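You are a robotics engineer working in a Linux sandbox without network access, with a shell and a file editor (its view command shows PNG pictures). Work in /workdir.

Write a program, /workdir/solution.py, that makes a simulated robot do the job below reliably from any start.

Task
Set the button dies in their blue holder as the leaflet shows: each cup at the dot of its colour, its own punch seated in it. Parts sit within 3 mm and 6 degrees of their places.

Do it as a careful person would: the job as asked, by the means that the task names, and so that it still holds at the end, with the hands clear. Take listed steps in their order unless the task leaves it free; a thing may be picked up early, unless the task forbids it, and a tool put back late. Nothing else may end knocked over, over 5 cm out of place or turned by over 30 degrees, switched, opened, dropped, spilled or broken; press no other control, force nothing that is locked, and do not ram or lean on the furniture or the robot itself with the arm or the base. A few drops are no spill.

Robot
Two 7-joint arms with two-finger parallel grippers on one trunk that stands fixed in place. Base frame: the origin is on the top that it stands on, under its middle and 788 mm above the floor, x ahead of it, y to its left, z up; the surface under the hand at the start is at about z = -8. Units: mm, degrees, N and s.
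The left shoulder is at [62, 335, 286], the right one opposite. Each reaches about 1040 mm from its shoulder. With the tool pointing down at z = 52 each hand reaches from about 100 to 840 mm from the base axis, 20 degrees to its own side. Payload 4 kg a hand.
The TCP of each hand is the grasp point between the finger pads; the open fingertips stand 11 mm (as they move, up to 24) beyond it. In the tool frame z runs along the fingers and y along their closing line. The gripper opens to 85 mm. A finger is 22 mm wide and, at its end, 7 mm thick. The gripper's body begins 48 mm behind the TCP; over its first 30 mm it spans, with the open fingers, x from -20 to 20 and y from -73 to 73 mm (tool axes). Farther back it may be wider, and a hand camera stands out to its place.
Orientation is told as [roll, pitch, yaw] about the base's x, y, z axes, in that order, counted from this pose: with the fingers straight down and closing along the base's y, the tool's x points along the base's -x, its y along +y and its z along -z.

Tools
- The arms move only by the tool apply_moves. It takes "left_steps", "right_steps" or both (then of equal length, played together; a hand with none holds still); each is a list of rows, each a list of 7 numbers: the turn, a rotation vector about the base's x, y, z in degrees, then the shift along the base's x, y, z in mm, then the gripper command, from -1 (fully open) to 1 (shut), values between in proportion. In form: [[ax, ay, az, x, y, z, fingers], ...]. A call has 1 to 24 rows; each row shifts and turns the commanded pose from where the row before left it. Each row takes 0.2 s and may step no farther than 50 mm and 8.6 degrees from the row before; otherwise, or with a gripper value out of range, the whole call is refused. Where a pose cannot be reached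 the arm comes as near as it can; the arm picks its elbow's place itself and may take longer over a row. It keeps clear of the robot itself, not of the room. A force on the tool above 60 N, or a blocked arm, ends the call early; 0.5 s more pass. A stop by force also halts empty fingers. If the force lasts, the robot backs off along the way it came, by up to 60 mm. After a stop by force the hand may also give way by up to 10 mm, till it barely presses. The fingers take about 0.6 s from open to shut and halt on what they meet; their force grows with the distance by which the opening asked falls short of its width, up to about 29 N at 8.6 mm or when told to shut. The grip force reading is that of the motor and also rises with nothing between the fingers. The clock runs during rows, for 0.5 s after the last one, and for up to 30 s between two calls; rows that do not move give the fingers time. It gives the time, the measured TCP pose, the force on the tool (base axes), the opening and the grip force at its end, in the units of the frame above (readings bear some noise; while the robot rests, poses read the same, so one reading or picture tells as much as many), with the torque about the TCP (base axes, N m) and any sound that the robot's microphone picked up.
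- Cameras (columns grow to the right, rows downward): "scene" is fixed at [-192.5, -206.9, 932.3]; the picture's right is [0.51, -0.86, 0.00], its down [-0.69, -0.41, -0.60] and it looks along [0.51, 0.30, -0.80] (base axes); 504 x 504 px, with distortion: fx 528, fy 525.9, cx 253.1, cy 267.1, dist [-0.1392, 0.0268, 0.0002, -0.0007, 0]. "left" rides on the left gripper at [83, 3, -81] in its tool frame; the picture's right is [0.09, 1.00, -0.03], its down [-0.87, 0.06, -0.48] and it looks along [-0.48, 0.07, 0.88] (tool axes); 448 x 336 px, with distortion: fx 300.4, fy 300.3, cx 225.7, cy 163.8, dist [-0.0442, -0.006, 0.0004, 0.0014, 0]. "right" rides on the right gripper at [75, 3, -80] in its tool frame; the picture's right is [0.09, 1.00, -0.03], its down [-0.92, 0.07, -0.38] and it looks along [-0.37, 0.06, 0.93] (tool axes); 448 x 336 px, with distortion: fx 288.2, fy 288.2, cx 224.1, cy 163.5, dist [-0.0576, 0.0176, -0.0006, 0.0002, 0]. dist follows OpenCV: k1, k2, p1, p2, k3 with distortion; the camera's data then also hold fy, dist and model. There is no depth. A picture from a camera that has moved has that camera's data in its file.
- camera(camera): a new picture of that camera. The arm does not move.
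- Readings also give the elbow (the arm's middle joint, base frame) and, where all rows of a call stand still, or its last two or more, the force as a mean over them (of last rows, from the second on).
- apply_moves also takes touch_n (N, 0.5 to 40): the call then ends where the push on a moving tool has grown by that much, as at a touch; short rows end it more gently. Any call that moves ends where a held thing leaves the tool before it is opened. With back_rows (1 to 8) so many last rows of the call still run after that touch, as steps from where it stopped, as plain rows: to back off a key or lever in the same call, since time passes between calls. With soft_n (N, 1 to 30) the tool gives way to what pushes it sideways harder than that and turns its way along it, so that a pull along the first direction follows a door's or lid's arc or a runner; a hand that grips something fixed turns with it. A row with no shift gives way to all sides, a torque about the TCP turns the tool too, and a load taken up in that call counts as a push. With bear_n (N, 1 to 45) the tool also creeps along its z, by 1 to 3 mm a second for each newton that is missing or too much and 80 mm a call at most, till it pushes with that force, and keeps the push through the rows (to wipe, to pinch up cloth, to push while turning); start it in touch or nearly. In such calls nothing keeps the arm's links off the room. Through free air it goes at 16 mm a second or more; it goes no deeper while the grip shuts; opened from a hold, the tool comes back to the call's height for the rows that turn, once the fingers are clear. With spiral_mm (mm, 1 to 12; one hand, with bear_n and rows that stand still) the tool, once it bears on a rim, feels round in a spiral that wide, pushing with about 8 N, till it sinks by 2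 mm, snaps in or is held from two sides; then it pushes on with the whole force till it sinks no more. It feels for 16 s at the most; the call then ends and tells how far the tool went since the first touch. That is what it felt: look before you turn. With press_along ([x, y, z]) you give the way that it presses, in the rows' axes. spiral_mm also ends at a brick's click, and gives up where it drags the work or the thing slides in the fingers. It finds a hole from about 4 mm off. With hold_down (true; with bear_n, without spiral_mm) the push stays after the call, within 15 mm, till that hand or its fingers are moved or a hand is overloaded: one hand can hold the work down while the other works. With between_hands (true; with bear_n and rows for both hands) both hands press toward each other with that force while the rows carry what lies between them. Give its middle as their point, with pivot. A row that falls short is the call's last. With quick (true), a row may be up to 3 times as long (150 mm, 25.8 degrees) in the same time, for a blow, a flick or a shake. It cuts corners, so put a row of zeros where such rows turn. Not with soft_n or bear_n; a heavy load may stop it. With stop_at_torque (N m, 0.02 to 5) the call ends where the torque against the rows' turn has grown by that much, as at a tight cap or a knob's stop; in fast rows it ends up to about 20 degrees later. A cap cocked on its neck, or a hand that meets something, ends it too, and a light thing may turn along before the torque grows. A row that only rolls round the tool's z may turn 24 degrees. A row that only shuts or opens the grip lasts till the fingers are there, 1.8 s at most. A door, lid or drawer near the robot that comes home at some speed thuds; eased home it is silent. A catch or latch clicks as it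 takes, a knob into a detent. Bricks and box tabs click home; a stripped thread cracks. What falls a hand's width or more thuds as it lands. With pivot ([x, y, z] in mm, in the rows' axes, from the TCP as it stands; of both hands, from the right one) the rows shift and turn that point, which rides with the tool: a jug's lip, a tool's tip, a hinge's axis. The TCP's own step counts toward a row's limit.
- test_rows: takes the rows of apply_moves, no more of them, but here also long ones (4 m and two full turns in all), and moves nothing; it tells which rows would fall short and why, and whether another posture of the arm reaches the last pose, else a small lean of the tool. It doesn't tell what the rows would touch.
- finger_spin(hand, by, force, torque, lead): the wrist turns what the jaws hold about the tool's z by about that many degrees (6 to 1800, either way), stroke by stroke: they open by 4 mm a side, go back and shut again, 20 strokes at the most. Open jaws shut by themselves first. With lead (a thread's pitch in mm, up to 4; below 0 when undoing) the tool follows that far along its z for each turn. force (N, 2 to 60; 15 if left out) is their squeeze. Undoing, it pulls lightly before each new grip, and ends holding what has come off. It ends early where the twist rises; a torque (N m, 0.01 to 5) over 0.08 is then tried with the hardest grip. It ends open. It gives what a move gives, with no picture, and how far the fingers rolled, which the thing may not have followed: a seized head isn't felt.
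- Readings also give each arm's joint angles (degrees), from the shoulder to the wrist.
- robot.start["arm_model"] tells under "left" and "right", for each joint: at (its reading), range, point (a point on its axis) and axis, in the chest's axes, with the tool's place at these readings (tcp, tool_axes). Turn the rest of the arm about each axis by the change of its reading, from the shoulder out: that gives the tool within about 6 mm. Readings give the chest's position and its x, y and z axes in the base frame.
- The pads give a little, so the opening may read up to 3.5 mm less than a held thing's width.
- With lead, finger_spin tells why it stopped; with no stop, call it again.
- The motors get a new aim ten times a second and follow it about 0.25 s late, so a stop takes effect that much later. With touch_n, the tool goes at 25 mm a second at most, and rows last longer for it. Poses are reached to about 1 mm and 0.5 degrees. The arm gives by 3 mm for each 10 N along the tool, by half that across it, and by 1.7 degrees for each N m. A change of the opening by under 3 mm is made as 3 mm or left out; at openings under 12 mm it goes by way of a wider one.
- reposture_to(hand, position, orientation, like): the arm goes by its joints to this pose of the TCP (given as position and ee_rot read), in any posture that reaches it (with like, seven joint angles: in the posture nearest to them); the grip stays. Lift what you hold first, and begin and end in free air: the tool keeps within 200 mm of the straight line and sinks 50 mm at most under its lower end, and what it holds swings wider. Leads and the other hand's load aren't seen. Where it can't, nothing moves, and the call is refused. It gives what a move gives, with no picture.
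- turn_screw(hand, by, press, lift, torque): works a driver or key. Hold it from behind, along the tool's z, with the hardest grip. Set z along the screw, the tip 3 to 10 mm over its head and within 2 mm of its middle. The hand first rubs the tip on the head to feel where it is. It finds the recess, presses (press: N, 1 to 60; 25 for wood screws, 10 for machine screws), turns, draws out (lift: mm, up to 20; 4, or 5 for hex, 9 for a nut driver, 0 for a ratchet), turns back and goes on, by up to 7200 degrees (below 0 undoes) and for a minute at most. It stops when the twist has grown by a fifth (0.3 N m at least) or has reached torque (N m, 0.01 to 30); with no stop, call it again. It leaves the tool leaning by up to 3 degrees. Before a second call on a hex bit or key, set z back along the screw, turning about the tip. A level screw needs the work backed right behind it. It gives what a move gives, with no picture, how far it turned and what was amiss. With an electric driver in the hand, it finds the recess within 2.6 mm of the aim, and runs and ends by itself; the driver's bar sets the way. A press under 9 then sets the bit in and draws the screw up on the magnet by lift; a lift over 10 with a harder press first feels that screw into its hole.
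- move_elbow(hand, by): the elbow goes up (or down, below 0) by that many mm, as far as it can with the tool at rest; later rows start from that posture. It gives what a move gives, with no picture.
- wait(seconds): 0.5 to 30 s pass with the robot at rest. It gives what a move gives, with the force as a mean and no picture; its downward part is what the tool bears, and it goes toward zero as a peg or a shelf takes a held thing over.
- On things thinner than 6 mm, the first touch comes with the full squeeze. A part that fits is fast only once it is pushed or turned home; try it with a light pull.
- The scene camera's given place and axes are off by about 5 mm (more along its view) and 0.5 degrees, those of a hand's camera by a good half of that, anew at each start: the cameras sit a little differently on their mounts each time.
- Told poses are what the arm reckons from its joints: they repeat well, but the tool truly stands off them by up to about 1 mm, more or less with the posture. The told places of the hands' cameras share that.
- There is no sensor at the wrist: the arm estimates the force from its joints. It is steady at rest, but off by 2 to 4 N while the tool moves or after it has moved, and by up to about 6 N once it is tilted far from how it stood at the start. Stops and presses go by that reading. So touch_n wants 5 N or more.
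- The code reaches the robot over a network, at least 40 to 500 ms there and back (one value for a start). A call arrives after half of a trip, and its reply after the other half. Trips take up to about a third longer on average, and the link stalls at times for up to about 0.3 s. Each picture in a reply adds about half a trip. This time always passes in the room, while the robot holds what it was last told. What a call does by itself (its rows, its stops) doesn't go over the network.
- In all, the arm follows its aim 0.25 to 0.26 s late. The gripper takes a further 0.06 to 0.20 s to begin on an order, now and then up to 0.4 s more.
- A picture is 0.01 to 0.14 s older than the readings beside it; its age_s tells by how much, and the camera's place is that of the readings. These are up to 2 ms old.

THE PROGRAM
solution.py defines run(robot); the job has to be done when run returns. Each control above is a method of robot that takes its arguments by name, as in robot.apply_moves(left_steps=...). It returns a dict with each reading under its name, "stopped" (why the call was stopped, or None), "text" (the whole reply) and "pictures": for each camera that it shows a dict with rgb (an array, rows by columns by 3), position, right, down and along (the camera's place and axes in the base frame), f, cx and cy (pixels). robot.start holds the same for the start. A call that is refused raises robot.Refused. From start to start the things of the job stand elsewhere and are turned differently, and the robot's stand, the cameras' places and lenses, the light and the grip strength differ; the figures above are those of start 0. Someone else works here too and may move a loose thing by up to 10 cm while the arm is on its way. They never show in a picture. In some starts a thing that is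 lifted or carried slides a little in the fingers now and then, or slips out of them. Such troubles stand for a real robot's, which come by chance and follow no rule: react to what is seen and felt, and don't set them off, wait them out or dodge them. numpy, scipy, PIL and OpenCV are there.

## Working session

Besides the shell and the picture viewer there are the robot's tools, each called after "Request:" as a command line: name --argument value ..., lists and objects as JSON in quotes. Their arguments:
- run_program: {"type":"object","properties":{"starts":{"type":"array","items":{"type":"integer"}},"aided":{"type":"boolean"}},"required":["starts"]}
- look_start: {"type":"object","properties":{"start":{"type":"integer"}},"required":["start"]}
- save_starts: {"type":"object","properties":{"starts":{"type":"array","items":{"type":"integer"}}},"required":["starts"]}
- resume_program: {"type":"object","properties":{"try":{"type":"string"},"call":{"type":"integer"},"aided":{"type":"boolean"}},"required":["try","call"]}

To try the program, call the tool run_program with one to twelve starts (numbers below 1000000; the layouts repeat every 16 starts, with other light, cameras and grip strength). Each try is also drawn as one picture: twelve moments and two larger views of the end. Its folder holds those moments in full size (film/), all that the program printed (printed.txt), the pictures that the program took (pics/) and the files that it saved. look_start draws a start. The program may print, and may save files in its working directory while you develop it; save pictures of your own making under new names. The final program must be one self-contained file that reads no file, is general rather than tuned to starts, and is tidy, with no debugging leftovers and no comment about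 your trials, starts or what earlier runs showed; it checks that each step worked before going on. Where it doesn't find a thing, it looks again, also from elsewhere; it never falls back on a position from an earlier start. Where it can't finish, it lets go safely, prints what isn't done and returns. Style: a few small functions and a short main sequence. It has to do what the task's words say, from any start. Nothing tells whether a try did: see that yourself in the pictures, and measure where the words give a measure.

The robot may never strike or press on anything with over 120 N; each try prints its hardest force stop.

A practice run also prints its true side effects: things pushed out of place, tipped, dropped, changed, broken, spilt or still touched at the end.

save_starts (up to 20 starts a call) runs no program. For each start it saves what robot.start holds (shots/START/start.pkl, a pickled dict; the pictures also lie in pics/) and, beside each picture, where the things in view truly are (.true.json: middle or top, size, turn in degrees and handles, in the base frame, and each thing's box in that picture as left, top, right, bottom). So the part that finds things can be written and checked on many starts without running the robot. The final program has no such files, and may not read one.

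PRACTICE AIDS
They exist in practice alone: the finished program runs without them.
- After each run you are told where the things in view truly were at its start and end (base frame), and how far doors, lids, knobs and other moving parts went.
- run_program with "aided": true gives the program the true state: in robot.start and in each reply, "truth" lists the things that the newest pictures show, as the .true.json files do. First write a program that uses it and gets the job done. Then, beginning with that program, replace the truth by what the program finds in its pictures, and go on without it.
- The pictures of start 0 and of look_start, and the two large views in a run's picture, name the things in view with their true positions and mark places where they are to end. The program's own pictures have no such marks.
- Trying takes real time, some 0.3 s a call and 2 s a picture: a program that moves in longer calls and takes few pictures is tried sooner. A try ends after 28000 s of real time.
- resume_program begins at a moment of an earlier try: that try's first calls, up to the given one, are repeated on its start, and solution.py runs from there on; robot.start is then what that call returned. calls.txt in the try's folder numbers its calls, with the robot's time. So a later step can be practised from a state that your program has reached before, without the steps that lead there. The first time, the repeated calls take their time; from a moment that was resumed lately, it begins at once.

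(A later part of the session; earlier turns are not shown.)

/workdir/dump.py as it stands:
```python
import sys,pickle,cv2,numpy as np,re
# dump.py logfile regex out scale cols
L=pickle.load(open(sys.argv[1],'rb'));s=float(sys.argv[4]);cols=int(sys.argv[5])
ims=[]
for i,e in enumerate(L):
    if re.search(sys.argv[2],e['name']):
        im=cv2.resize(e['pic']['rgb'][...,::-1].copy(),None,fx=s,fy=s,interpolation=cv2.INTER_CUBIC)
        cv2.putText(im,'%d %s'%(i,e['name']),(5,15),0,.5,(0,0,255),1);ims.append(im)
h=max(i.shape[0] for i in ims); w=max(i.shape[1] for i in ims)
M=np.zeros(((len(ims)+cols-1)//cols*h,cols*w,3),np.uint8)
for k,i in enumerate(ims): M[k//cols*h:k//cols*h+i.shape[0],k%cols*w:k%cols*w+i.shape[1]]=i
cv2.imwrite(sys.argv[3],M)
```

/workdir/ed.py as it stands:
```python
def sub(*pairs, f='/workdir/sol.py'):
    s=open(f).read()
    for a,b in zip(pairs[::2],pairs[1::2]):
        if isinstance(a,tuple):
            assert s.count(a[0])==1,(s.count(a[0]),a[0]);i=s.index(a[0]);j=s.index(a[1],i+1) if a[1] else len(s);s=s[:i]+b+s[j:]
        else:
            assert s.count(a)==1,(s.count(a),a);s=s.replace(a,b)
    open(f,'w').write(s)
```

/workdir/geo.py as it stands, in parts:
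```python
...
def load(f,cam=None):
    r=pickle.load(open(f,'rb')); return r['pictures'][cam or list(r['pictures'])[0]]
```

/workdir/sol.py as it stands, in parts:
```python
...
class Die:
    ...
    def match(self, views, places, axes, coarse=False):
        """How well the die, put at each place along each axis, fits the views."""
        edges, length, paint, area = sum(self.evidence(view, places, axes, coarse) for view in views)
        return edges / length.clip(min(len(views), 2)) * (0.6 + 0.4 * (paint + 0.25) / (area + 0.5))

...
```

```bash
cd /workdir; grep -B12 -A14 Traceback runs/010_start21/out.txt | grep -v NOTE| cut -c1-260; echo ------; sed -n '/red cup: it slipped/,$p' runs/010_start20/out.txt | grep -v -E "^  pic|File|\^\^|~~" | sed 's/array//' | cut -c1-240 | awk '!/^     / || /stopped|reach/'| head -40
```

```text
  holder [-0.6 -0.4  0.   0.1 -0.3  0. ]
     r t 264.1 1  [267.4 147.6 106.6] [ -0.1  -0.4 -82.4] F [-2.4 -0.6 -0.8] o 22.8 J [ 32  80 -98  85 -98 -99 158]  
     r t 268.2 16 {'touch_n': 6} [267.6 147.6  72.2] [ -0.1  -0.4 -82.4] F [-0.6 -0.9  1.5] o 22.8 J [ 31  83 -96  87 -96 -97 158] stopped in row 16 (right hand): the force on the tool changed by as much as was asked; the commanded pose now  
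  TOUCH -0.9
INSERT red cup slid -0.5 high -0.9
     r t 269.6 1  [267.7 147.6  72.2] [ -0.1  -0.4 -82.4] F [-0.4 -1.4  1.1] o 41.5 J [ 31  83 -96  87 -96 -97 158]  
     r t 271.2 4  [267.1 147.  127.7] [ -0.1  -0.4 -82.4] F [ 0.1 -1.  -0.9] o 41.5 J [  32   78  -99   84 -100 -101  159]  
  pic 34 set_die red cup
  holder [ 0.7  0.7  0.  -0.2  0.6  0. ]
     r t 274.2 7  [274.7 -62.7 190.7] [  1.   40.4 -79.5] F [ 0.7 -1.4  0.3] o 85.3 J [ -18   95 -132  135 -103  -84  160] stopped in row 7 (right hand): the force on the tool passed its limit at 79 N (the readings are from after the 
  SHORT [282.6 -76.  190.5] [274.7 -62.7 190.7]
Traceback (most recent call last):
  File "solution.py", line 927, in run
    try: _run(robot)
         ~~~~^^^^^^^
  File "solution.py", line 873, in run
    set_dies(right, bench, cups)
    ~~~~~~~~^^^^^^^^^^^^^^^^^^^^
  File "solution.py", line 859, in set_dies
    check_holder(arm, bench, dies)
    ~~~~~~~~~~~~^^^^^^^^^^^^^^^^^^
  File "solution.py", line 846, in check_holder
    views = arm.look_around(bench, bench.holder().position + 30 * UP, 270)
  File "solution.py", line 588, in look_around
    return [self.look(bench, target, yaw, distance, 42 * heading(yaw + 90)),
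            ~~~~~~~~~^^^^^^^^^^^^^^^^^^^^^^^^^^^^^^^^^^^^^^^^^^^^^^^^^^^^^^
------
red cup: it slipped out of the fingers
  HOLDER NOT FOLLOWED
  NOTE red cup 3 NO  0.23 rival 0.27 red punch [370.1 346.6  44.9] tilt 16 az 164 offseat [ 79.5 164.3 -19.9] ('err', ([  2.8,  -1.7, -10. ]), 'truetilt', 180)
  NOTE red cup 3 NO  0.23 rival 0.27 red punch [370.1 346.7  44.8] tilt 16 az 164 offseat [ 79.5 164.3 -20. ] ('err', ([  2.9,  -1.7, -10.1]), 'truetilt', 180)
  NOTE red cup 3 NO  0.20 rival 0.27 red punch [371.4 346.1  40.7] tilt 0 az 0 offseat [ 80.8 163.7 -24.1] ('err', ([ -0.6,  -0.9, -14.9]), 'truetilt', 180)
  NOTE red cup 3 NO  0.20 rival 0.27 red punch [371.5 346.   40.6] tilt 0 az 0 offseat [ 80.9 163.6 -24.2] ('err', ([ -0.5,  -1. , -15. ]), 'truetilt', 180)
  NOTE red cup 3 NO  0.20 rival 0.27 red punch [371.3 346.   40.8] tilt 0 az 0 offseat [ 80.7 163.7 -24. ] ('err', ([ -0.7,  -1. , -14.9]), 'truetilt', 180)
  NOTE red cup 3 ok  0.36 rival 0.28 red punch [372.  346.5  20.8] tilt 178 az 45 offseat [ 81.4 164.1 -44. ] ('err', ([-0.5, -1. ,  0.4]), 'truetilt', 180)
  NOTE red cup 3 ok  0.36 rival 0.18 yellow punch [372.  346.6  20.4] tilt 178 az 71 offseat [ 81.4 164.3 -44.4] ('err', ([-0.1, -0.9,  0. ]), 'truetilt', 180)
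  PLAN red cup pitch -120 [-18.7   0.  -26.9] w 23.9 31.9 take [  -2.6   61.2 -156.1] put [ -0.  -30.  -94.1] goal [220.4 151.5  33.4] [-0.1 -1.  -0. ] SPOT
  NOTE red cup 1 ok  0.36 rival 0.25 red punch [372.  347.2  20.4] tilt 178 az 71 offseat [ 81.4 164.9 -44.4] ('err', ([-0.1, -0.3,  0. ]), 'truetilt', 180)
     r t 284.0 20  [326.4 322.   87.8] [  16.9   43.6 -135.6] F [ 1.9  1.5 -2.9] o 23.4 J [ 53  87 -86  76 130 101 -88]  ['right hand out of reach, approached as far as the arm can: row 4 (row 4: the arm would meet the other arm; short by 1
  SHORT [222.3 178.3  90.1] [326.4 322.   87.8]
red cup: the arm does not reach its place
     r t 292.4 20 {'touch_n': 6} [203.9 194.   55. ] [  16.9   43.9 -135.8] F [ 1.2  1.5 -1. ] o 23.1 J [  62   71  -62  104  106   96 -128] stopped in row 20 (right hand): the force on the tool changed by as much as was asked; the commande
  TOUCH 2.7
  holder [ 0.9  2.1  0.  -2.   1.8  0. ]
  NOTE red cup 3 NO  0.24 rival 0.25 red punch [217.2 191.   41.8] tilt 0 az 0 offseat [-71.4   6.4 -23. ] ('err', ([  0.2,  -1. , -13.9]), 'truetilt', 180)
  NOTE red cup 3 NO  0.24 rival 0.25 red punch [217.1 191.   41.8] tilt 0 az 0 offseat [-71.5   6.4 -23. ] ('err', ([  0.1,  -1. , -13.8]), 'truetilt', 180)
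  NOTE red cup 3 NO  0.24 rival 0.25 red punch [217.2 190.9  41.8] tilt 0 az 0 offseat [-71.4   6.3 -23. ] ('err', ([  0.2,  -1.1, -13.9]), 'truetilt', 180)
  NOTE red cup 3 NO  0.22 rival 0.29 yellow cup [292.4 135.4  66.5] tilt 15 az -163 offseat [  3.8 -49.2   1.7] ('err', ([ 79.8, -55.3,  11.5]), 'truetilt', 180)
  NOTE red cup 3 ok  0.32 rival 0.29 red punch [217.9 190.   19.9] tilt 178 az -34 offseat [-70.7   5.4 -44.9] ('err', ([ 0.3, -1.6, -0.4]), 'truetilt', 180)
  NOTE red cup 3 ok  0.32 rival 0.19 green cup [217.6 190.7  19.8] tilt 178 az 0 offseat [-71.    6.1 -45. ] ('err', ([ 0.1, -1.3, -0.6]), 'truetilt', 180)
  PLAN red cup pitch -120 [-18.7   0.  -24.9] w 23.9 31.9 take [   0.9   61.7 -164.2] put [ -0.  -30.  -94.1] goal [220.4 151.5  33.4] [-0.1 -1.  -0. ] SPOT
  NOTE red cup 1 ok  0.43 rival 0.24 red punch [217.5 191.6  19.8] tilt 178 az 0 offseat [-71.1   7.  -45. ] ('err', ([-0. , -0.4, -0.6]), 'truetilt', 180)
  TOUCH -1.0
  holder [ 0.1 -0.1  0.   0.1 -0.1  0. ]
  NOTE red cup 3 ok  0.28 rival 0.16 yellow cup [228.7 150.3  31.1] tilt 97 az -92 offseat [-60.1 -34.3 -33.7] ('err', ([ 0.2, -0.2,  1.2]), 'truetilt', 90)
  NOTE red cup 3 ok  0.31 rival 0.17 yellow cup [228.3 149.4  31.8] tilt 91 az -93 offseat [-60.4 -35.2 -33. ] ('err', ([ 0.2, -1. ,  0. ]), 'truetilt', 90)
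red cup: the fingers cannot get at it
  holder [-0.2  0.2  0.  -0.2  0.2  0. ]
  NOTE red cup 3 NO  0.19 rival 0.38 yellow cup [292.8 135.   66.4] tilt 13 az -168 offseat [  4.3 -49.8   1.7] ('err', ([ 67.7, -32.2,  17.3]), 'truetilt', 90)
  NOTE red cup 3 ok  0.29 rival 0.16 yellow cup [227.8 149.5  32.6] tilt 91 az -93 offseat [-60.6 -35.3 -32.2] ('err', ([-0.1, -1. ,  0.9]), 'truetilt', 90)
  NOTE red cup 3 ok  0.32 rival 0.17 yellow cup [228.  149.2  31.7] tilt 91 az -93 offseat [-60.5 -35.6 -33.1] ('err', ([ 0. , -1.2, -0.1]), 'truetilt', 90)
red cup: the fingers cannot get at it
  holder [-0.1 -0.1  0.  -0.1 -0.1  0. ]
  NOTE red cup 3 ok  0.30 rival 0.16 yellow cup [227.5 149.1  31. ] tilt 90 az -96 offseat [-60.9 -35.6 -33.8] ('err', ([ 0.2, -1.4, -1. ]), 'truetilt', 90)
  SHORT [236.2  73.1 113.7] [235.7  74.7 110.6]
  NOTE red cup 3 ok  0.32 rival 0.17 yellow cup [228.1 149.6  31.9] tilt 92 az -93 offseat [-60.3 -35.2 -32.9] ('err', ([ 0.1, -0.8,  0.4]), 'truetilt', 90)
  PLAN red cup pitch -75 [-20.3   0.  -30.5] w 10.8 18.8 take [ 15.6  16.2 -89.3] put [ -0.   15.  -64.1] goal [220.4 151.5  33.4] [ 0.4 -0.9 -0. ] SPOT
```

View /workdir/runs/010_start21/film.png

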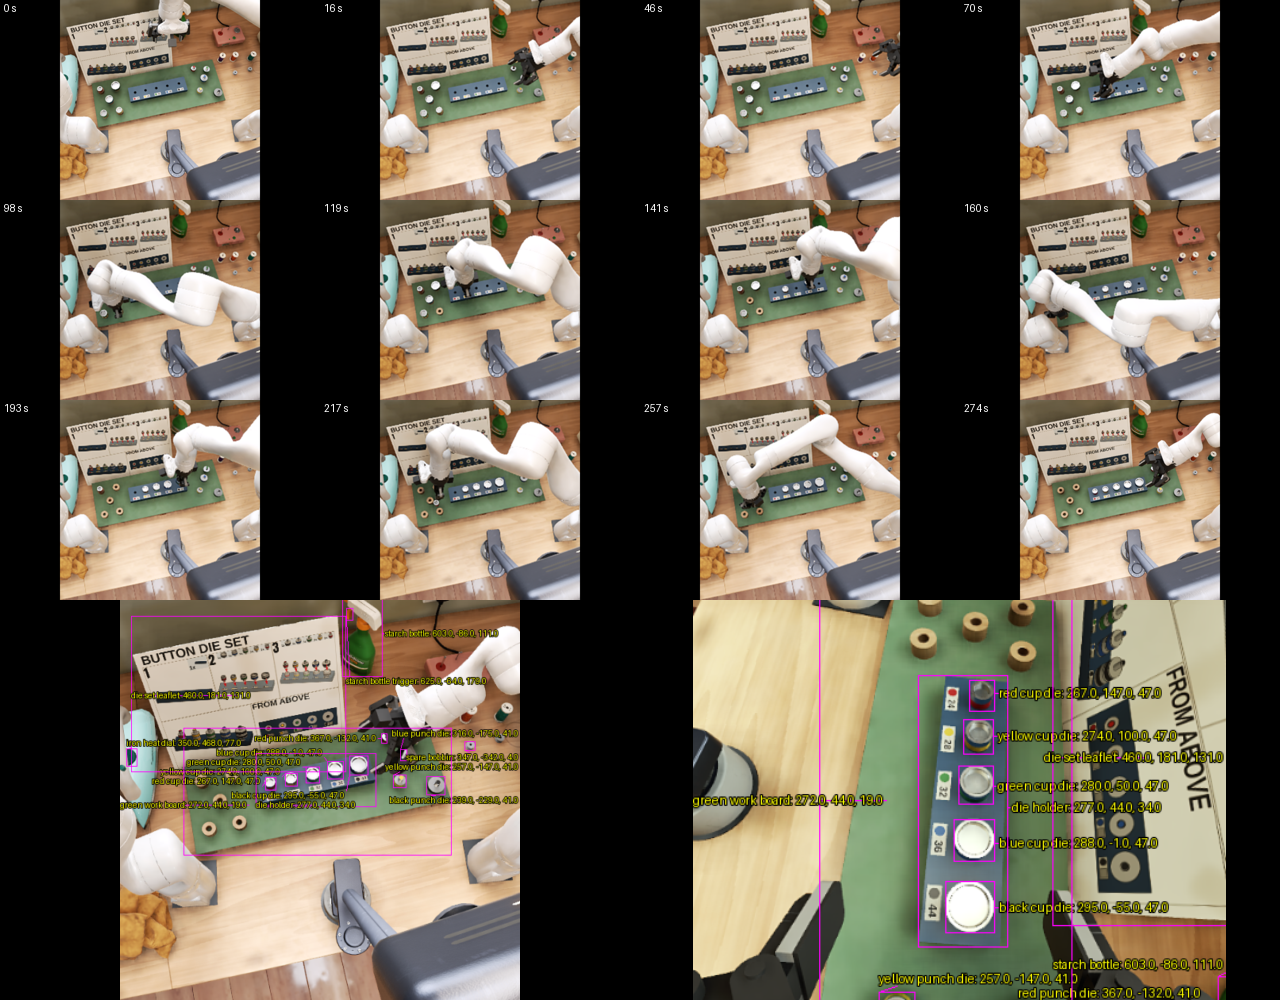

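```bash
cd /workdir && python3 - <<'E'
import re,pickle
print(pickle.load(open('shots/0/start.pkl','rb'))['arm_model']['right'])
def show(f,n):
    last=None;k=0
    for l in open(f):
        m=re.match(r'     (\w) t (\S+) (\d+) (?:\{.*?\})? ?(\[.*?\]) (\[.*?\]) F.*? J \[(.*?)\](.*)',l)
        if m:
            J=list(map(int,m[6].split()))
            if last is None or abs(J[2]-last[2])>18 or abs(J[4]-last[4])>30:
                print(m[1],m[2],m[3],m[4],m[5],J,m[7][:90]);k+=1
                if k>n:break
            last=J
        elif 'PLAN' in l and 'pitch 0' not in l: print(l[:120].rstrip())
show('runs/010_start21/out.txt',30)
E
grep -v -E "^     |  pic|NOTE|holder" runs/010_start19/out.txt | cut -c1-170 | head -48
```

```text
{'at': [48.1, 24.68, -0.72, 81.46, 0.32, 73.72, 131.26], 'range': [[-175.0, 175.0], [-126.0, 126.0], [-175.0, 175.0], [2.0, 145.0], [-175.0, 175.0], [-117.0, 117.0], [-175.0, 175.0]], 'point': [[60.0, -330.0, -128.3], [64.0, -333.6, 0.0], [127.4, -272.5, 191.2], [181.3, -202.9, 382.4], [308.3, -47.9, 324.5], [375.1, 28.8, 295.0], [375.2, 29.2, 127.6]], 'axis': [[0.0, 0.0, 1.0], [-0.7443, 0.6678, 0.0], [-0.2789, -0.3108, -0.9086], [-0.7519, 0.6593, 0.0053], [-0.6322, -0.7232, 0.278], [-0.7529, 0.6581, -0.0001], [-0.0016, -0.0018, 1.0]], 'slides': [False, False, False, False, False, False, False], 'tcp': [375.5, 29.5, -14.5], 'tool_axes': [[-1.0, -0.0018, -0.0016], [-0.0018, 1.0, 0.0018], [0.0016, 0.0018, -1.0]]}
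l 0.9 1 [435.1 507.7 300. ] [ 0.  -0.1  0. ] [3, 17, 39, 90, -11, 76, -142]   
r 9.2 3 [256.6  26.9 270.9] [ 0.  -0.1  0.1] [56, 15, -5, 95, 1, 69, 117]   
r 16.0 14 [ 290.7 -103.5  164.5] [  0.5  42.1 -81.7] [14, 19, 12, 138, -65, 52, 151]   
r 19.2 7 [275.1  10.7 212.9] [  0.4   0.  -82.1] [82, 19, 32, 103, -11, 59, 52]   
r 23.2 14 [267.7   4.3 211.7] [ 0.  -7.8  8.1] [74, 14, 13, 109, 3, 51, 125]   
r 27.5 15 [277.   29.1  87.7] [ -0.2  42.  -82. ] [24, 36, -9, 135, -105, 33, 169]   
r 31.1 7 [270.5  72.3 131.9] [  0.3   0.1 -82. ] [85, 33, 34, 101, -23, 52, 56]   
r 35.1 14 [297.5 103.6 135.6] [ 0.1 -8.1  8.3] [74, 32, 13, 97, 0, 46, 125]   
r 46.4 15 [ 313.3 -297.1  171.9] [  0.   42.  -82.4] [-8, 25, 30, 126, -41, 73, 165]   
r 49.5 7 [ 297.8 -183.4  219.2] [  0.1   0.1 -82.1] [42, 2, 11, 122, 0, 55, 67]   
r 69.9 15 [254.8 142.4 170.9] [  0.2  42.  -82.1] [44, 25, -7, 122, -87, 26, 126]   
r 73.3 7 [237.1 256.4 220.8] [  0.3  -0.1 -82. ] [86, 47, 32, 53, -23, 83, 37]   
r 77.4 14 [249.1 249.7 219.8] [ 1.1 -2.   8. ] [77, 43, 11, 57, -6, 77, 120]   
r 96.1 14 [188.3 220.4 127.6] [  0.1   0.2 -82.2] [92, 45, 30, 76, -23, 63, 38]   
r 223.6 5 [250.1 107.9 144.8] [ -0.2  41.9 -82.4] [47, 26, 1, 128, -98, 32, 142]   
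r 226.9 7 [238.2 201.5 192.4] [  0.2   0.  -82.5] [90, 42, 37, 72, -25, 73, 43]   
r 231.0 14 [239.9 206.1 192. ] [-0.1 -8.   8. ] [85, 38, 17, 75, -3, 64, 118]   
r 238.8 15 [226.2 159.3 100.6] [ -1.3  36.1 -82.7] [39, 36, -24, 120, -103, 9, 142]   
r 241.7 6 [220.2 197.5 135.7] [ -0.2  -0.2 -82.3] [46, 53, -55, 76, -135, -72, 173]   
r 244.2 14 [226.6 203.6 136.3] [  1.5  -0.3 -64. ] [44, 84, -109, 76, -89, -110, 175]   ['right hand out of reach, approached as far as the arm can: row 4 (row 4: joint 7 at it
r 274.2 7 [274.7 -62.7 190.7] [  1.   40.4 -79.5] [-18, 95, -132, 135, -103, -84, 160]  stopped in row 7 (right hand): the force on the tool passed its limit at 79 N (the readin
CAL [ 1.1  2.4 -0.7 -0.4 -0.   0.   0.   0.   0.2 -0.  -0.  -0.1 -0. ] [267.2 -12.5  38.4 250.  196.6  38.4]
== yellow cup cpu 33
  PLAN yellow cup pitch 0 [0.  0.  8.7] w 26.8 44.8 take [  0.    0.  -85.3] put [  0.    0.  -85.3] goal [284.6 142.2  58.1] [0. 0. 1.] SEAT
DROP yellow cup
yellow cup: it slipped out of the fingers
  PLAN yellow cup pitch -90 [-20.8   0.  -13.1] w 26.8 44.8 take [   0.     2.9 -154.6] put [  0.   -0.  -65.3] goal [209.6 161.8  28.1] [ 0.4 -0.9 -0. ] SPOT
  TOUCH 0.4
  PLAN yellow cup pitch -60 [-18.7   0.    4.8] w 26.8 44.8 take [  0.   30.6 -65.3] put [  0.  -60.    4.7] goal [284.6 141.9  58.1] [0. 0. 1.] SEAT
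  TOUCH 0.4
INSERT yellow cup slid 1.5 high 0.4
== blue cup cpu 102
  PLAN blue cup pitch 0 [0.  0.  8.7] w 34.8 52.8 take [  0.    0.  -85.3] put [  0.    0.  -85.3] goal [293.6  37.5  58.1] [0. 0. 1.] SEAT
  TOUCH 0.0
INSERT blue cup slid -0.5 high 0.0
== green cup cpu 105
  PLAN green cup pitch 0 [0.  0.  8.7] w 30.9 48.9 take [   0.     0.  -115.3] put [  0.    0.  -85.3] goal [288.9  90.9  58.1] [0. 0. 1.] SEAT
DROP green cup
green cup: it slipped out of the fingers
  PLAN green cup pitch 0 [ 0.   0.  12.7] w 30.9 48.9 take [  0.    0.  -85.3] put [  0.    0.  -85.3] goal [288.6  91.1  58.1] [0. 0. 1.] SEAT
  SHORT [202.6 271.8 103.4] [189.7 257.7  46.9]
green cup: the arm was stopped on its way
  SHORT [191.1 258.   98.4] [181.4 245.8  47.5]
green cup: the arm was stopped on its way
  HOLDER NOT FOLLOWED
  HOLDER NOT FOLLOWED
  SHORT [163.6 235.4 101.2] [161.1 232.2 101.2]
  HOLDER NOT FOLLOWED
  unreachable [172.8 314.3  44.9] [   0.    -5.  -145.3]
  unreachable [172.9 314.   44.9] [   0.    -5.  -160.3]
  PLAN green cup pitch 40 [10.2  0.  15.1] w 30.9 48.9 take [  0.   40.  -85.3] put [  0.   40.  -85.3] goal [288.6  91.1  58.1] [0. 0. 1.] SEAT
green cup: it is not where it was
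  HOLDER NOT FOLLOWED
  PLAN green cup pitch 0 [ 0.   0.  12.7] w 30.9 48.9 take [   0.     0.  -100.3] put [  0.    0.  -85.3] goal [288.6  91.1  58.1] [0. 0. 1.] SEAT
  SHORT [182.3 243.8 103.4] [174.5 226.4  45.3]
green cup: the arm was stopped on its way
  SHORT [176.  226.8  78.4] [174.1 219.9  46.2]
  TOUCH 18.9
  SHORT [153.7 201.2 177.5] [174.1 214.7 179.4]
  HOLDER NOT FOLLOWED
  HOLDER NOT FOLLOWED
  PLAN green cup pitch 0 [ 0.   0.  12.7] w 30.9 48.9 take [  0.    0.  -85.3] put [  0.    0.  -85.3] goal [288.6  91.1  58.1] [0. 0. 1.] SEAT
  SHORT [175.3 220.4 103.4] [168.3 204.6  47.6]
green cup: the arm was stopped on its way
  SHORT [169.7 204.9  78.4] [163.4 197.8  50.6]
  TOUCH 20.4
  HOLDER NOT FOLLOWED
  PLAN green cup pitch -120 [-13.7   0.  -27. ] w 30.9 38.9 take [  0.6  58.8 -35.6] put [  0.  -30.  -95.3] goal [209.6 161.8  30.1] [-0.1 -1.  -0. ] SPOT
green cup: the fingers met something
```

```bash
cd /workdir && wc -l sol.py dev.py drop.py ed.py dump.py && sed -n 1,460p sol.py
```

```text
  879 sol.py
   52 dev.py
   23 drop.py
    8 ed.py
   12 dump.py
  974 total
"""Set the button dies in their holder: each cup at the dot of its colour, then each punch in its cup.

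An arm cannot reach down close to its own shoulder, so each takes the dies on the far side of the holder.
Lengths are in mm and angles in degrees. The sizes of things are nominal; their scale is measured on the holder.
"""
from collections import namedtuple
from itertools import pairwise, permutations, product

import cv2
import numpy as np
from scipy.optimize import least_squares, linear_sum_assignment
from scipy.spatial.transform import Rotation as Rot

AHEAD, LEFT, UP = np.eye(3)
RADII = {"red": 11.5, "yellow": 12.9, "green": 14.85, "blue": 16.75, "black": 19.1}
HUES = {"red": (4, 20), "yellow": (47, 14), "green": (115, 40), "blue": (205, 40)}  # middle, half width
DOT_SPAN, DOT_RADIUS, DOT_TO_HOLE = 201.8, 4.55, np.array([28.8, -7.4, 0])
HOLDER_SIZE, DOTS_TO_MIDDLE = np.array([66, 261.6, 22.8]), np.array([24.5, -11.4, -11.4])
BOARD_SIZE, BOARD_MIDDLE = np.array([213, 587, 24]), np.array([-5, 0, -34.8])  # from the holder's top
SEAT_HEIGHT = {"cup": 19, "punch": 32.5}  # of a seated die's place over the holder
SEAT_DEPTH = {"cup": 15, "punch": 8.5}  # how far a die sinks into its seat
FIELD = {"cup": 220, "punch": -220}  # how far left of the holder the search for the loose dies begins
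POSTS = [([60, 330, 0], 65), ([60, -330, 0], 65), ([0, 0, 0], 65)]  # the arms' feet and the camera's mast
PAD, WRIST = 15.8, 310  # the pads' holding spot lies beyond the TCP, the wrist behind it
CLEAR_DOT, CLEAR_DIE = 0.35, 0.19  # least scores that count as seen

Pose = namedtuple("Pose", "position rot")
Sighting = namedtuple("Sighting", "score place axis")
Hold = namedtuple("Hold", "cost pitch tcp width opening")  # the hand in the die's own frame


class Trouble(Exception):
    """A step did not work."""


# Geometry

def norm(v):
    return np.linalg.norm(v, axis=-1)


def unit(v):
    return v / (norm(v)[..., None] + 1e-9)


def heading(degrees):
    a = np.radians(degrees)
    return np.stack([np.cos(a), np.sin(a), 0 * a], -1)


def bearing(v):
    return np.degrees(np.arctan2(v[..., 1], v[..., 0]))


def tilt(axis):
    return np.degrees(np.arccos(np.clip(axis[..., 2], -1, 1)))


def turn(yaw, lean=(0, 0, 0)):
    """A turn about the vertical, then a lean about a level axis."""
    return Rot.from_rotvec(lean, degrees=True) * Rot.from_rotvec(np.multiply.outer(yaw, UP), degrees=True)


def lean_to(axis):
    return tilt(axis)[..., None] * unit(np.cross(UP, axis))


def yaw_of(rot):
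    return 2 * bearing(rot.as_quat()[..., [3, 2]])


def offset_pose(pose, joints, offsets):
    """A pose on the hand after small turns of the joints, each given by a point and its axis."""
    turns = np.radians(offsets)[:, None] * joints[:, 1]
    return Pose(pose.position + np.cross(turns, pose.position - joints[:, 0]).sum(0), Rot.from_rotvec(turns.sum(0)) * pose.rot)


def grid(reach, step):
    """Level offsets on a square grid."""
    x, y = np.mgrid[-reach:reach + step / 2:step, -reach:reach + step / 2:step]
    return np.stack([x, y, 0 * x], -1)


def box_distance(points, size):
    """From points to a box round the origin; negative inside."""
    beyond = abs(points) - size / 2
    return norm(beyond.clip(0)) + beyond.max(-1).clip(None, 0)


def solid_distance(points, solids, axis=UP):
    """From points to the nearest of some cylinders (radius, bottom, top) on one axis; negative inside."""
    along = points @ axis
    off = np.sqrt(abs((points ** 2).sum(-1) - along ** 2))
    beyond = [(off - radius, np.maximum(bottom - along, along - top)) for radius, bottom, top in solids]
    return np.min([np.hypot(a.clip(0), b.clip(0)) + np.maximum(a, b).clip(None, 0) for a, b in beyond], 0)


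def climb(score, start, steps, rounds=4):
    """Pattern search near start: the highest score and where it is."""
    best = np.array(start, float)
    moves = np.array(list(product(*[(0, -step, step) if step else (0,) for step in steps])))
    while rounds:
        values = score(best + moves)
        best += moves[values.argmax()]
        if not values.max() > values[0] + 1e-3:
            moves, rounds = moves / 2, rounds - 1
    return values.max(), best


# Pictures

def tints(rgb):
    """For each colour, how much each pixel looks like it."""
    hue, saturation, value = cv2.split(cv2.cvtColor(rgb, cv2.COLOR_RGB2HSV))
    vivid = np.clip((saturation * value / (value + 8) - 0.1) / 0.15, 0, 1)
    maps = {name: vivid * np.exp(-(((hue - mid + 180) % 360 - 180) / width) ** 4) for name, (mid, width) in HUES.items()}
    return maps | {"black": np.clip((170 - value) / 70, 0, 1) * np.clip((28 - saturation * value) / 16, 0, 1)}


def edge_maps(rgb):
    """A fine and a coarse map of the edges, as vectors at twice their angle, whatever their contrast."""
    soft = cv2.GaussianBlur(np.sqrt(rgb + 8), (0, 0), 0.7)
    gx, gy = cv2.Scharr(soft, -1, 1, 0) / 32, cv2.Scharr(soft, -1, 0, 1) / 32
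    field = np.dstack([(gy * gy - gx * gx).sum(2), (-2 * gx * gy).sum(2)])
    strength = np.sqrt(norm(field)) + 1e-6
    field /= (strength * (cv2.dilate(strength, np.ones((5, 5))) + 0.15))[..., None]
    return [cv2.GaussianBlur(field, (0, 0), s) - 0.5 * cv2.GaussianBlur(field, (0, 0), s + 2.5) for s in (0.5, 1.5)]


class View:
    """One picture of a hand's camera, freed of distortion and colour cast."""

    def __init__(self, pic, joints, errors, white):
        self.lens = np.array([[pic["f"], 0, pic["cx"]], [0, pic.get("fy", pic["f"]), pic["cy"]], [0, 0, 1]])
        self.size, self.joints = pic["rgb"].shape[1::-1], joints
        self.rgb = (cv2.undistort(pic["rgb"], self.lens, np.array(pic.get("dist", np.zeros(5)))) / white).astype("f4")
        self.edges, self.tints = edge_maps(self.rgb), tints(self.rgb)
        self.told = Pose(np.array(pic["position"]), Rot.from_matrix(np.c_[pic["right"], pic["down"], pic["along"]]))
        self.correct(errors)

    def correct(self, errors):
        """Allow for the errors: the camera's shift and turn on its mount, and the seven joints' offsets."""
        position, rot = offset_pose(self.told, self.joints, errors[6:])
        self.position = position + rot.apply(errors[:3])
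        self.matrix = (rot * Rot.from_rotvec(errors[3:6], degrees=True)).as_matrix() @ self.lens.T

    def pixels(self, points):
        rays = (points - self.position) @ self.matrix
        return rays[..., :2] / rays[..., 2:].clip(1)

    def shows(self, points):
        """Whether the points are in the picture, and not in its lower corners, which the fingers fill."""
        x, y = np.moveaxis(self.pixels(points) / self.size - 0.5, -1, 0)
        return (abs(y) < 0.46) & (abs(x) < np.where(y < 0.15, 0.47, 0.18))

    def sample(self, image, points):
        return cv2.remap(image, self.pixels(points).astype("f4"), None, cv2.INTER_LINEAR)

    def edge_fit(self, points, tangents, coarse=False):
        """How clearly an edge runs along each tangent at each point."""
        d = unit(self.pixels(points + tangents) - self.pixels(points))
        e = self.sample(self.edges[coarse], points)
        return e[..., 0] * (d[..., 0] ** 2 - d[..., 1] ** 2) + e[..., 1] * 2 * d[..., 0] * d[..., 1]

    def dot_fit(self, centres):
        """How clearly a dot shows round each centre."""
        ring = heading(np.arange(0, 360, 10))
        fits = self.edge_fit(centres.reshape(-1, 1, 3) + DOT_RADIUS * ring, np.cross(UP, ring))
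        return fits.mean(1).reshape(centres.shape[:-1])


# The holder's dots

def fit_dot(view, guess):
    tries = guess + grid(3, 0.5).reshape(-1, 3)
    return climb(view.dot_fit, tries[view.dot_fit(tries).argmax()], (0.3, 0.3, 0))


def find_labels(view, centre, reach):
    """Dots on white labels in the level plane through centre: their places, the labels' ways, and scores."""
    points = centre + grid(reach, 1.0)
    plan = np.sqrt(view.sample(view.rgb, points).min(2))
    ways, scores = heading(np.arange(0, 360, 10)), []
    for way in ways:
        u, v = grid(26, 1.0) @ way, grid(26, 1.0) @ np.cross(UP, way)
        label = (abs(u + 7.7) < 14.5) & (abs(v) < 6.5) & (np.hypot(u, v) > DOT_RADIUS)
        digits = (abs(u + 14) < 5.5) & (abs(v) < 3.5)
        mask = (abs(u + 7.7) < 19) & (abs(v) < 10)
        template = cv2.GaussianBlur((label - 0.35 * digits).astype("f4"), (0, 0), 1)
        scores.append(cv2.matchTemplate(plan, template, cv2.TM_CCOEFF_NORMED, mask=mask.astype("f4")))
    spread = cv2.blur(plan ** 2, (15, 15)) - cv2.blur(plan, (15, 15)) ** 2
    scores = np.pad(np.nan_to_num(scores, posinf=0), ((0, 0), (26, 26), (26, 26))) * (spread > 0.5)
    best = scores.max(0)
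    peaks = (best == cv2.dilate(best, np.ones((31, 31)))) & (best > 0.6)
    return points[peaks], ways[scores.argmax(0)[peaks]], best[peaks]


def find_dots(view, centre):
    """The holder's row of five dots, or None."""
    dots, ways, scores = find_labels(view, centre, 280)
    rows = []
    for first, last in permutations(dots, 2):
        if abs(norm(last - first) / DOT_SPAN - 1) < 0.15:
            gaps = norm(np.linspace(first, last, 5)[:, None] - dots)
            row = gaps.argmin(1)
            if gaps.min(1).max() < 10 and (ways[row] @ unit(last - first)).min() > 0.9:
                rows.append(row)
    if not rows:
        return None
    return np.array([fit_dot(view, dot)[1] for dot in dots[max(rows, key=lambda row: scores[row].sum())]])


def calibrate(views, dots):
    """The arm's errors and the dots' places that fit several views of the dots best."""
    sights = []
    for view in views:
        labels = find_labels(view, dots[2], 150)[0]
        for i, dot in enumerate(dots):
            fits = [fit_dot(view, label) for label in labels[norm(labels - dot) < 20]]
            sights += [(view, i, view.pixels(place)) for score, place in fits if score > CLEAR_DOT]

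    def places(x):
        return np.c_[x[14:].reshape(5, 2), np.full(5, x[13])]

    def misfit(x):
        for view in views:
            view.correct(x[:13])
        misses = [view.pixels(places(x)[i]) - pixel for view, i, pixel in sights]
        return np.r_[np.ravel(misses) / 0.3, x[:3] / 3, x[3:6] / 0.3, x[6:13] / 0.12]

    fit = least_squares(misfit, np.r_[np.zeros(13), dots[0, 2], dots[:, :2].ravel()], loss="soft_l1")
    if len(sights) < 15 or np.percentile(abs(fit.fun), 90) > 4:
        raise Trouble("the views of the holder disagree")
    return fit.x[:13], places(fit.x)


def label_white(views, dots):
    paper = dots[1:4, None] + (DOT_RADIUS + 1.3) * heading(np.arange(0, 360, 10))
    white = np.median([np.percentile(view.sample(view.rgb, paper), 70, axis=(0, 1)) for view in views], 0)
    return white / white.mean()


def dot_colours(view, dots):
    patches = dots[:, None] + grid(2, 1).reshape(-1, 3)
    likeness = np.transpose([view.sample(view.tints[colour], patches).mean(1) for colour in RADII])
    return [list(RADII)[i] for i in linear_sum_assignment(likeness, maximize=True)[1]]


# The dies

def circles(table):
    return np.vstack([radius * heading(np.arange(count) * 360 / count) + z * UP for radius, z, count in table])


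class Die:
    """A cup or a punch. Its place is the middle of its body's upper face; its axis points up when it stands."""

    def __init__(self, kind, colour, scale, place):
        self.kind, self.colour, self.name = kind, colour, f"{colour} {kind}"
        self.place, self.axis, self.seen, self.seated = place, UP, False, False
        r = RADII[colour]
        if kind == "cup":
            solids = [(r, -19, 0), (5.2, -34, -19)]
            rims = [(r, 0, 28), (r - 3.3, 0, 16), (r, -7.5, 10), (r, -16.7, 12), (r, -19, 10), (5.2, -34, 8)]
            paint = [(r, -10.5, 12), (r, -14, 12)]
        else:
            solids = [(5.6, 0, 15.3), (r, -13.5, 0), (r - 4.3, -21.7, -13.5)]
            rims = [(r, 0, 28), (5.6, 14.8, 8), (4.4, 15.8, 10), (r, -11.5, 12), (r, -13.5, 10), (r - 4.3, -21.7, 12)]
            paint = [(r, -5, 12), (r, -9, 12), (2, 15.8, 4)]
        self.solids, rims, self.paint = scale * np.array(solids), scale * circles(rims), scale * circles(paint)
        sides = [radius * heading(way) + z * UP
                 for radius, bottom, top in self.solids for way in (-85, 85) for z in np.arange(bottom + 2, top, 4)]
        self.outline = np.vstack([rims, sides])
        self.tangents = np.vstack([unit(np.cross(UP, rims)), [UP] * len(sides)])
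        sights = heading(np.arange(181))[:, None, [1, 2, 0]]
        normals = np.where(self.paint[:, 2:] > 0, UP, unit(self.paint * [1, 1, 0]))
        self.paint_weights = self.exposed(self.paint, sights) * (normals * sights).sum(-1).clip(0) ** 3
        self.outline_weights = self.exposed(self.outline, sights) * norm(np.cross(self.tangents, sights))
        self.outline_weights /= self.outline_weights.sum(1, keepdims=True)

    def exposed(self, points, sights):
        """Which of its own points the die does not hide, along each line of sight."""
        return solid_distance(points + np.arange(1, 40)[:, None, None, None] * sights, self.solids).min(0) > -0.2

    def resting(self, spots, axis):
        """Its place when it rests on a spot with this axis."""
        return spots + UP * (self.solids[:, :1] * norm(axis[:2]) - self.solids[:, 1:] * axis[2]).max()

    def evidence(self, view, places, axes, coarse):
        """The fit of its edges and of its paint in one view, each with how much of them is in sight."""
        sight = unit(view.position - places)
        axes = np.broadcast_to(axes, sight.shape)
        across = unit(np.cross(axes, sight))
        frames = np.stack([np.cross(across, axes), across, axes], 1)
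        angle = np.degrees(np.arccos((axes * sight).sum(1))).astype(int)
        edges = view.edge_fit(places[:, None] + self.outline @ frames, self.tangents @ frames, coarse)
        paint = view.sample(view.tints[self.colour], places[:, None] + self.paint @ frames)
        lengths, areas = self.outline_weights[angle], self.paint_weights[angle]
        return view.shows(places) * [term.sum(1) for term in (edges * lengths, lengths, paint * areas, areas)]

    def match(self, views, places, axes, coarse=False):
        """How well the die, put at each place along each axis, fits the views."""
        edges, length, paint, area = sum(self.evidence(view, places, axes, coarse) for view in views)
        return edges / length.clip(min(len(views), 2)) * (0.6 + 0.4 * (paint + 0.25) / (area + 0.5))

    def shift_fit(self, views, place, axis):
        """The best fit near place with this axis. A single view leaves the height as it is."""
        tries = place + grid(3, 1).reshape(-1, 3)
        start = tries[self.match(views, tries, axis).argmax()]
        return Sighting(*climb(lambda x: self.match(views, x, axis), start, (1, 1, len(views) > 1)), axis)

    def fit(self, views, place, axis):
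        """The best fit near place and axis."""
        sideways = np.linalg.svd(axis[None])[2][1:]

        def pose(x):
            axes = unit(axis + x[..., 3:] @ sideways)
            return x[..., :3] + 4 * (axes - axis), axes

        score, x = climb(lambda x: self.match(views, *pose(x)), [*place, 0, 0], (1, 1, 1, 0.08, 0.08))
        place, axis = pose(x)
        return self.shift_fit(views, place, UP) if tilt(axis) < 12 else Sighting(score, place, axis)

    def guesses(self, view, views, spots, axes):
        """Rough fits in one view, each slid along its line of sight to where it suits all views."""
        spots = spots[view.shows(spots)]
        scores = np.array([self.match([view], self.resting(spots, axis), axis, True) for axis in axes])
        for _ in range(8 + len(axes) // 2):
            a, s = np.unravel_index(scores.argmax(), scores.shape)
            scores[np.ix_(axes @ axes[a] > 0.8, norm(spots - spots[s]) < 8)] = -1
            place = self.resting(spots[s], axes[a])
            line = place + np.arange(-30, 31, 2)[:, None] * unit(view.position - place)
            fits = self.match(views, line, axes[a], True)
            yield Sighting(fits.max(), line[fits.argmax()], axes[a])

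    def search(self, views, spots, axes):
        """Its best fits on or near these spots, the very best first."""
        guesses = [guess for view in views for guess in self.guesses(view, views, spots, axes)]
        guesses = sorted(guesses, key=lambda guess: -guess.score)[:6 + len(axes) // 4]
        return sorted((self.fit(views, place, axis) for _, place, axis in guesses), key=lambda fit: -fit.score)


class Bench:
    """What is known of the holder, of the board under it and of the dies."""

    def __init__(self, dots, colours):
        self.dots, self.colours, self.scale = dots, colours, norm(dots[4] - dots[0]) / DOT_SPAN
        self.yaw = (bearing(dots[4] - dots[0]) % 180) - 90
        self.origin = np.r_[self.holder().position[:2], dots[0, 2]]
        self.dies = [Die(kind, colour, self.scale, self.spot(0, FIELD[kind])) for kind in FIELD for colour in colours]
        self.collars = []

    def holder(self):
        rot = turn(bearing(self.dots[4] - self.dots[0]) - 90)
        return Pose(self.dots.mean(0) + rot.apply(self.scale * DOTS_TO_MIDDLE), rot)

    def spot(self, ahead, left, up=0):
        return self.origin + turn(self.yaw).apply(self.scale * np.array([ahead, left, up]))

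    def seat(self, die):
        offset = self.scale * (DOT_TO_HOLE + SEAT_HEIGHT[die.kind] * UP)
        return self.dots[self.colours.index(die.colour)] + self.holder().rot.apply(offset)

    def boxes(self):
        return [(self.spot(*BOARD_MIDDLE), turn(self.yaw), self.scale * BOARD_SIZE),
                (*self.holder(), self.scale * HOLDER_SIZE)]

    def floor(self, points):
        """The spots under the points on the table, the board or the holder."""
        height = np.full(points.shape[:-1], self.spot(*BOARD_MIDDLE - BOARD_SIZE / 2)[2])
        for middle, rot, size in self.boxes():
            over = (abs((points - middle) @ rot.as_matrix()) < size / 2)[..., :2].all(-1)
            height = np.where(over, middle[2] + size[2] / 2, height)
        return points + (height - points[..., 2])[..., None] * UP

    def spots(self, centre):
        return self.floor(centre + grid(135, 2.5).reshape(-1, 3))

    def gaps(self, points, but=None):
        """The distances from the points to each thing in the way."""
        gaps = [points[..., 2] - self.spot(*BOARD_MIDDLE - BOARD_SIZE / 2)[2],
                (points - self.spot(100, 0, -45)) @ (0.5 * UP - 0.866 * heading(self.yaw))]  # the leaning leaflet
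        gaps += [box_distance((points - middle) @ rot.as_matrix(), size) for middle, rot, size in self.boxes()]
        gaps += [solid_distance(points - foot, [(radius, -50, 700)]) for foot, radius in POSTS]
        gaps += [solid_distance(points - foot, [(15, 0, 17)]) for foot in self.collars]
        others = [die for die in self.dies if die.seen and die is not but]
        return np.array(gaps + [solid_distance(points - die.place, die.solids, die.axis) for die in others])

    def free_spots(self, die):
        """Spots on the board in front of the holder with room for a die, the nearest first."""
        spots = self.floor(np.array([self.spot(-66, left) for left in range(-160, 161, 40)]))
        spots = spots[self.gaps(spots + 15 * UP, die)[3:].min(0) > 28]
        return sorted(spots, key=lambda spot: norm(spot - die.place))

    def follow_holder(self, views, near):
        """Follow a small shift and turn of the holder by its dots; False if they are not there."""
        def moved(x):
            arms = self.dots - near
            angle = np.radians(x[..., None, 2:])
            return self.dots + x[..., None, :] * [1, 1, 0] + angle * np.cross(UP, arms + angle / 2 * np.cross(UP, arms))

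        def score(x):
            return sum(view.dot_fit(moved(x)).clip(0.2).sum(1) for view in views) - 0.01 * abs(x[:, 2])

        tries = (grid(10, 1).reshape(-1, 1, 3) + np.arange(-5, 6)[:, None] * UP).reshape(-1, 3)
        dots = moved(climb(score, tries[score(tries).argmax()], (0.5, 0.5, 0.5))[1])
        if not all(view.dot_fit(dots).max() > CLEAR_DOT for view in views):
            return False
        self.move_holder(dots)
        return True

    def move_holder(self, dots):
        self.dots = dots
        for die in self.dies:
            if die.seated:
                die.place = self.seat(die)

    def note(self, die, views, fit):
        """Take a fit as the die's pose if it is clear and no other die suits it better."""
        refit = Die.fit if len(views) > 1 else Die.shift_fit
        rivals = (refit(other, views, fit.place, fit.axis).score for other in self.dies if other is not die)
        die.seen = fit.score > CLEAR_DIE and all(rival < fit.score for rival in rivals)
        if die.seen:
            die.place, die.axis = fit.place, fit.axis
        die.seated = die.seen and norm(die.place - self.seat(die)) < 3 and tilt(die.axis) < 6
        return die.seen


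# The arms

def finger_balls(opening):
    """Balls (x, y, z, radius) that fill the fingers. In the hand's frame y is the closing line and z points back."""
    one = [(x, y, -22.3, 1.5) for x in (-9.5, -3, 3, 9.5) for y in (1.5, 5.5)]
    one += [(x, 3.5, z, 3.5) for x in (-7.5, 7.5) for z in (-16, -9, -2)] + [(0, 6, 12, 11), (0, 14, 28, 16)]
    balls = np.array(one) + np.multiply.outer(opening, [[0, 0.5, 0, 0]])
    return np.concatenate([balls, balls * [1, -1, 1, 1]], -2)


def raised(pose, height):
    position, rot = pose
    return Pose(position.clip([-np.inf, -np.inf, height]), rot)


class Arm:
    def __init__(self, robot, side):
        self.robot, self.side, self.reply = robot, side, robot.start
        self.own_side = 1 if side == "left" else -1
        self.model, self.chest = robot.start["arm_model"][side], np.array(robot.start["chest position"])
        self.shoulder = self.chest + self.model["point"][1]
        self.errors, self.white = np.zeros(13), np.ones(3)
        self.aim, self.asked, self.load = self.pose(), 85, None
        pic = robot.start["pictures"][side]
        self.eye, self.gaze = self.aim.rot.inv().apply([pic["position"] - self.aim.position, pic["along"] - 0.1 * pic["down"]])
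        self.body = np.array([(*self.eye - 12 * self.gaze, 28), (0, 0, 68, 20), (0, 53, 65, 20), (0, -53, 65, 20),
                              (-55, 30, 165, 25), (-55, -30, 165, 25), *[(0, 0, z, 45) for z in (120, 180, 245, WRIST)]])

    def read(self, name):
        return np.array(self.reply[f"{self.side}_{name}"], float)

    def joints(self):
```

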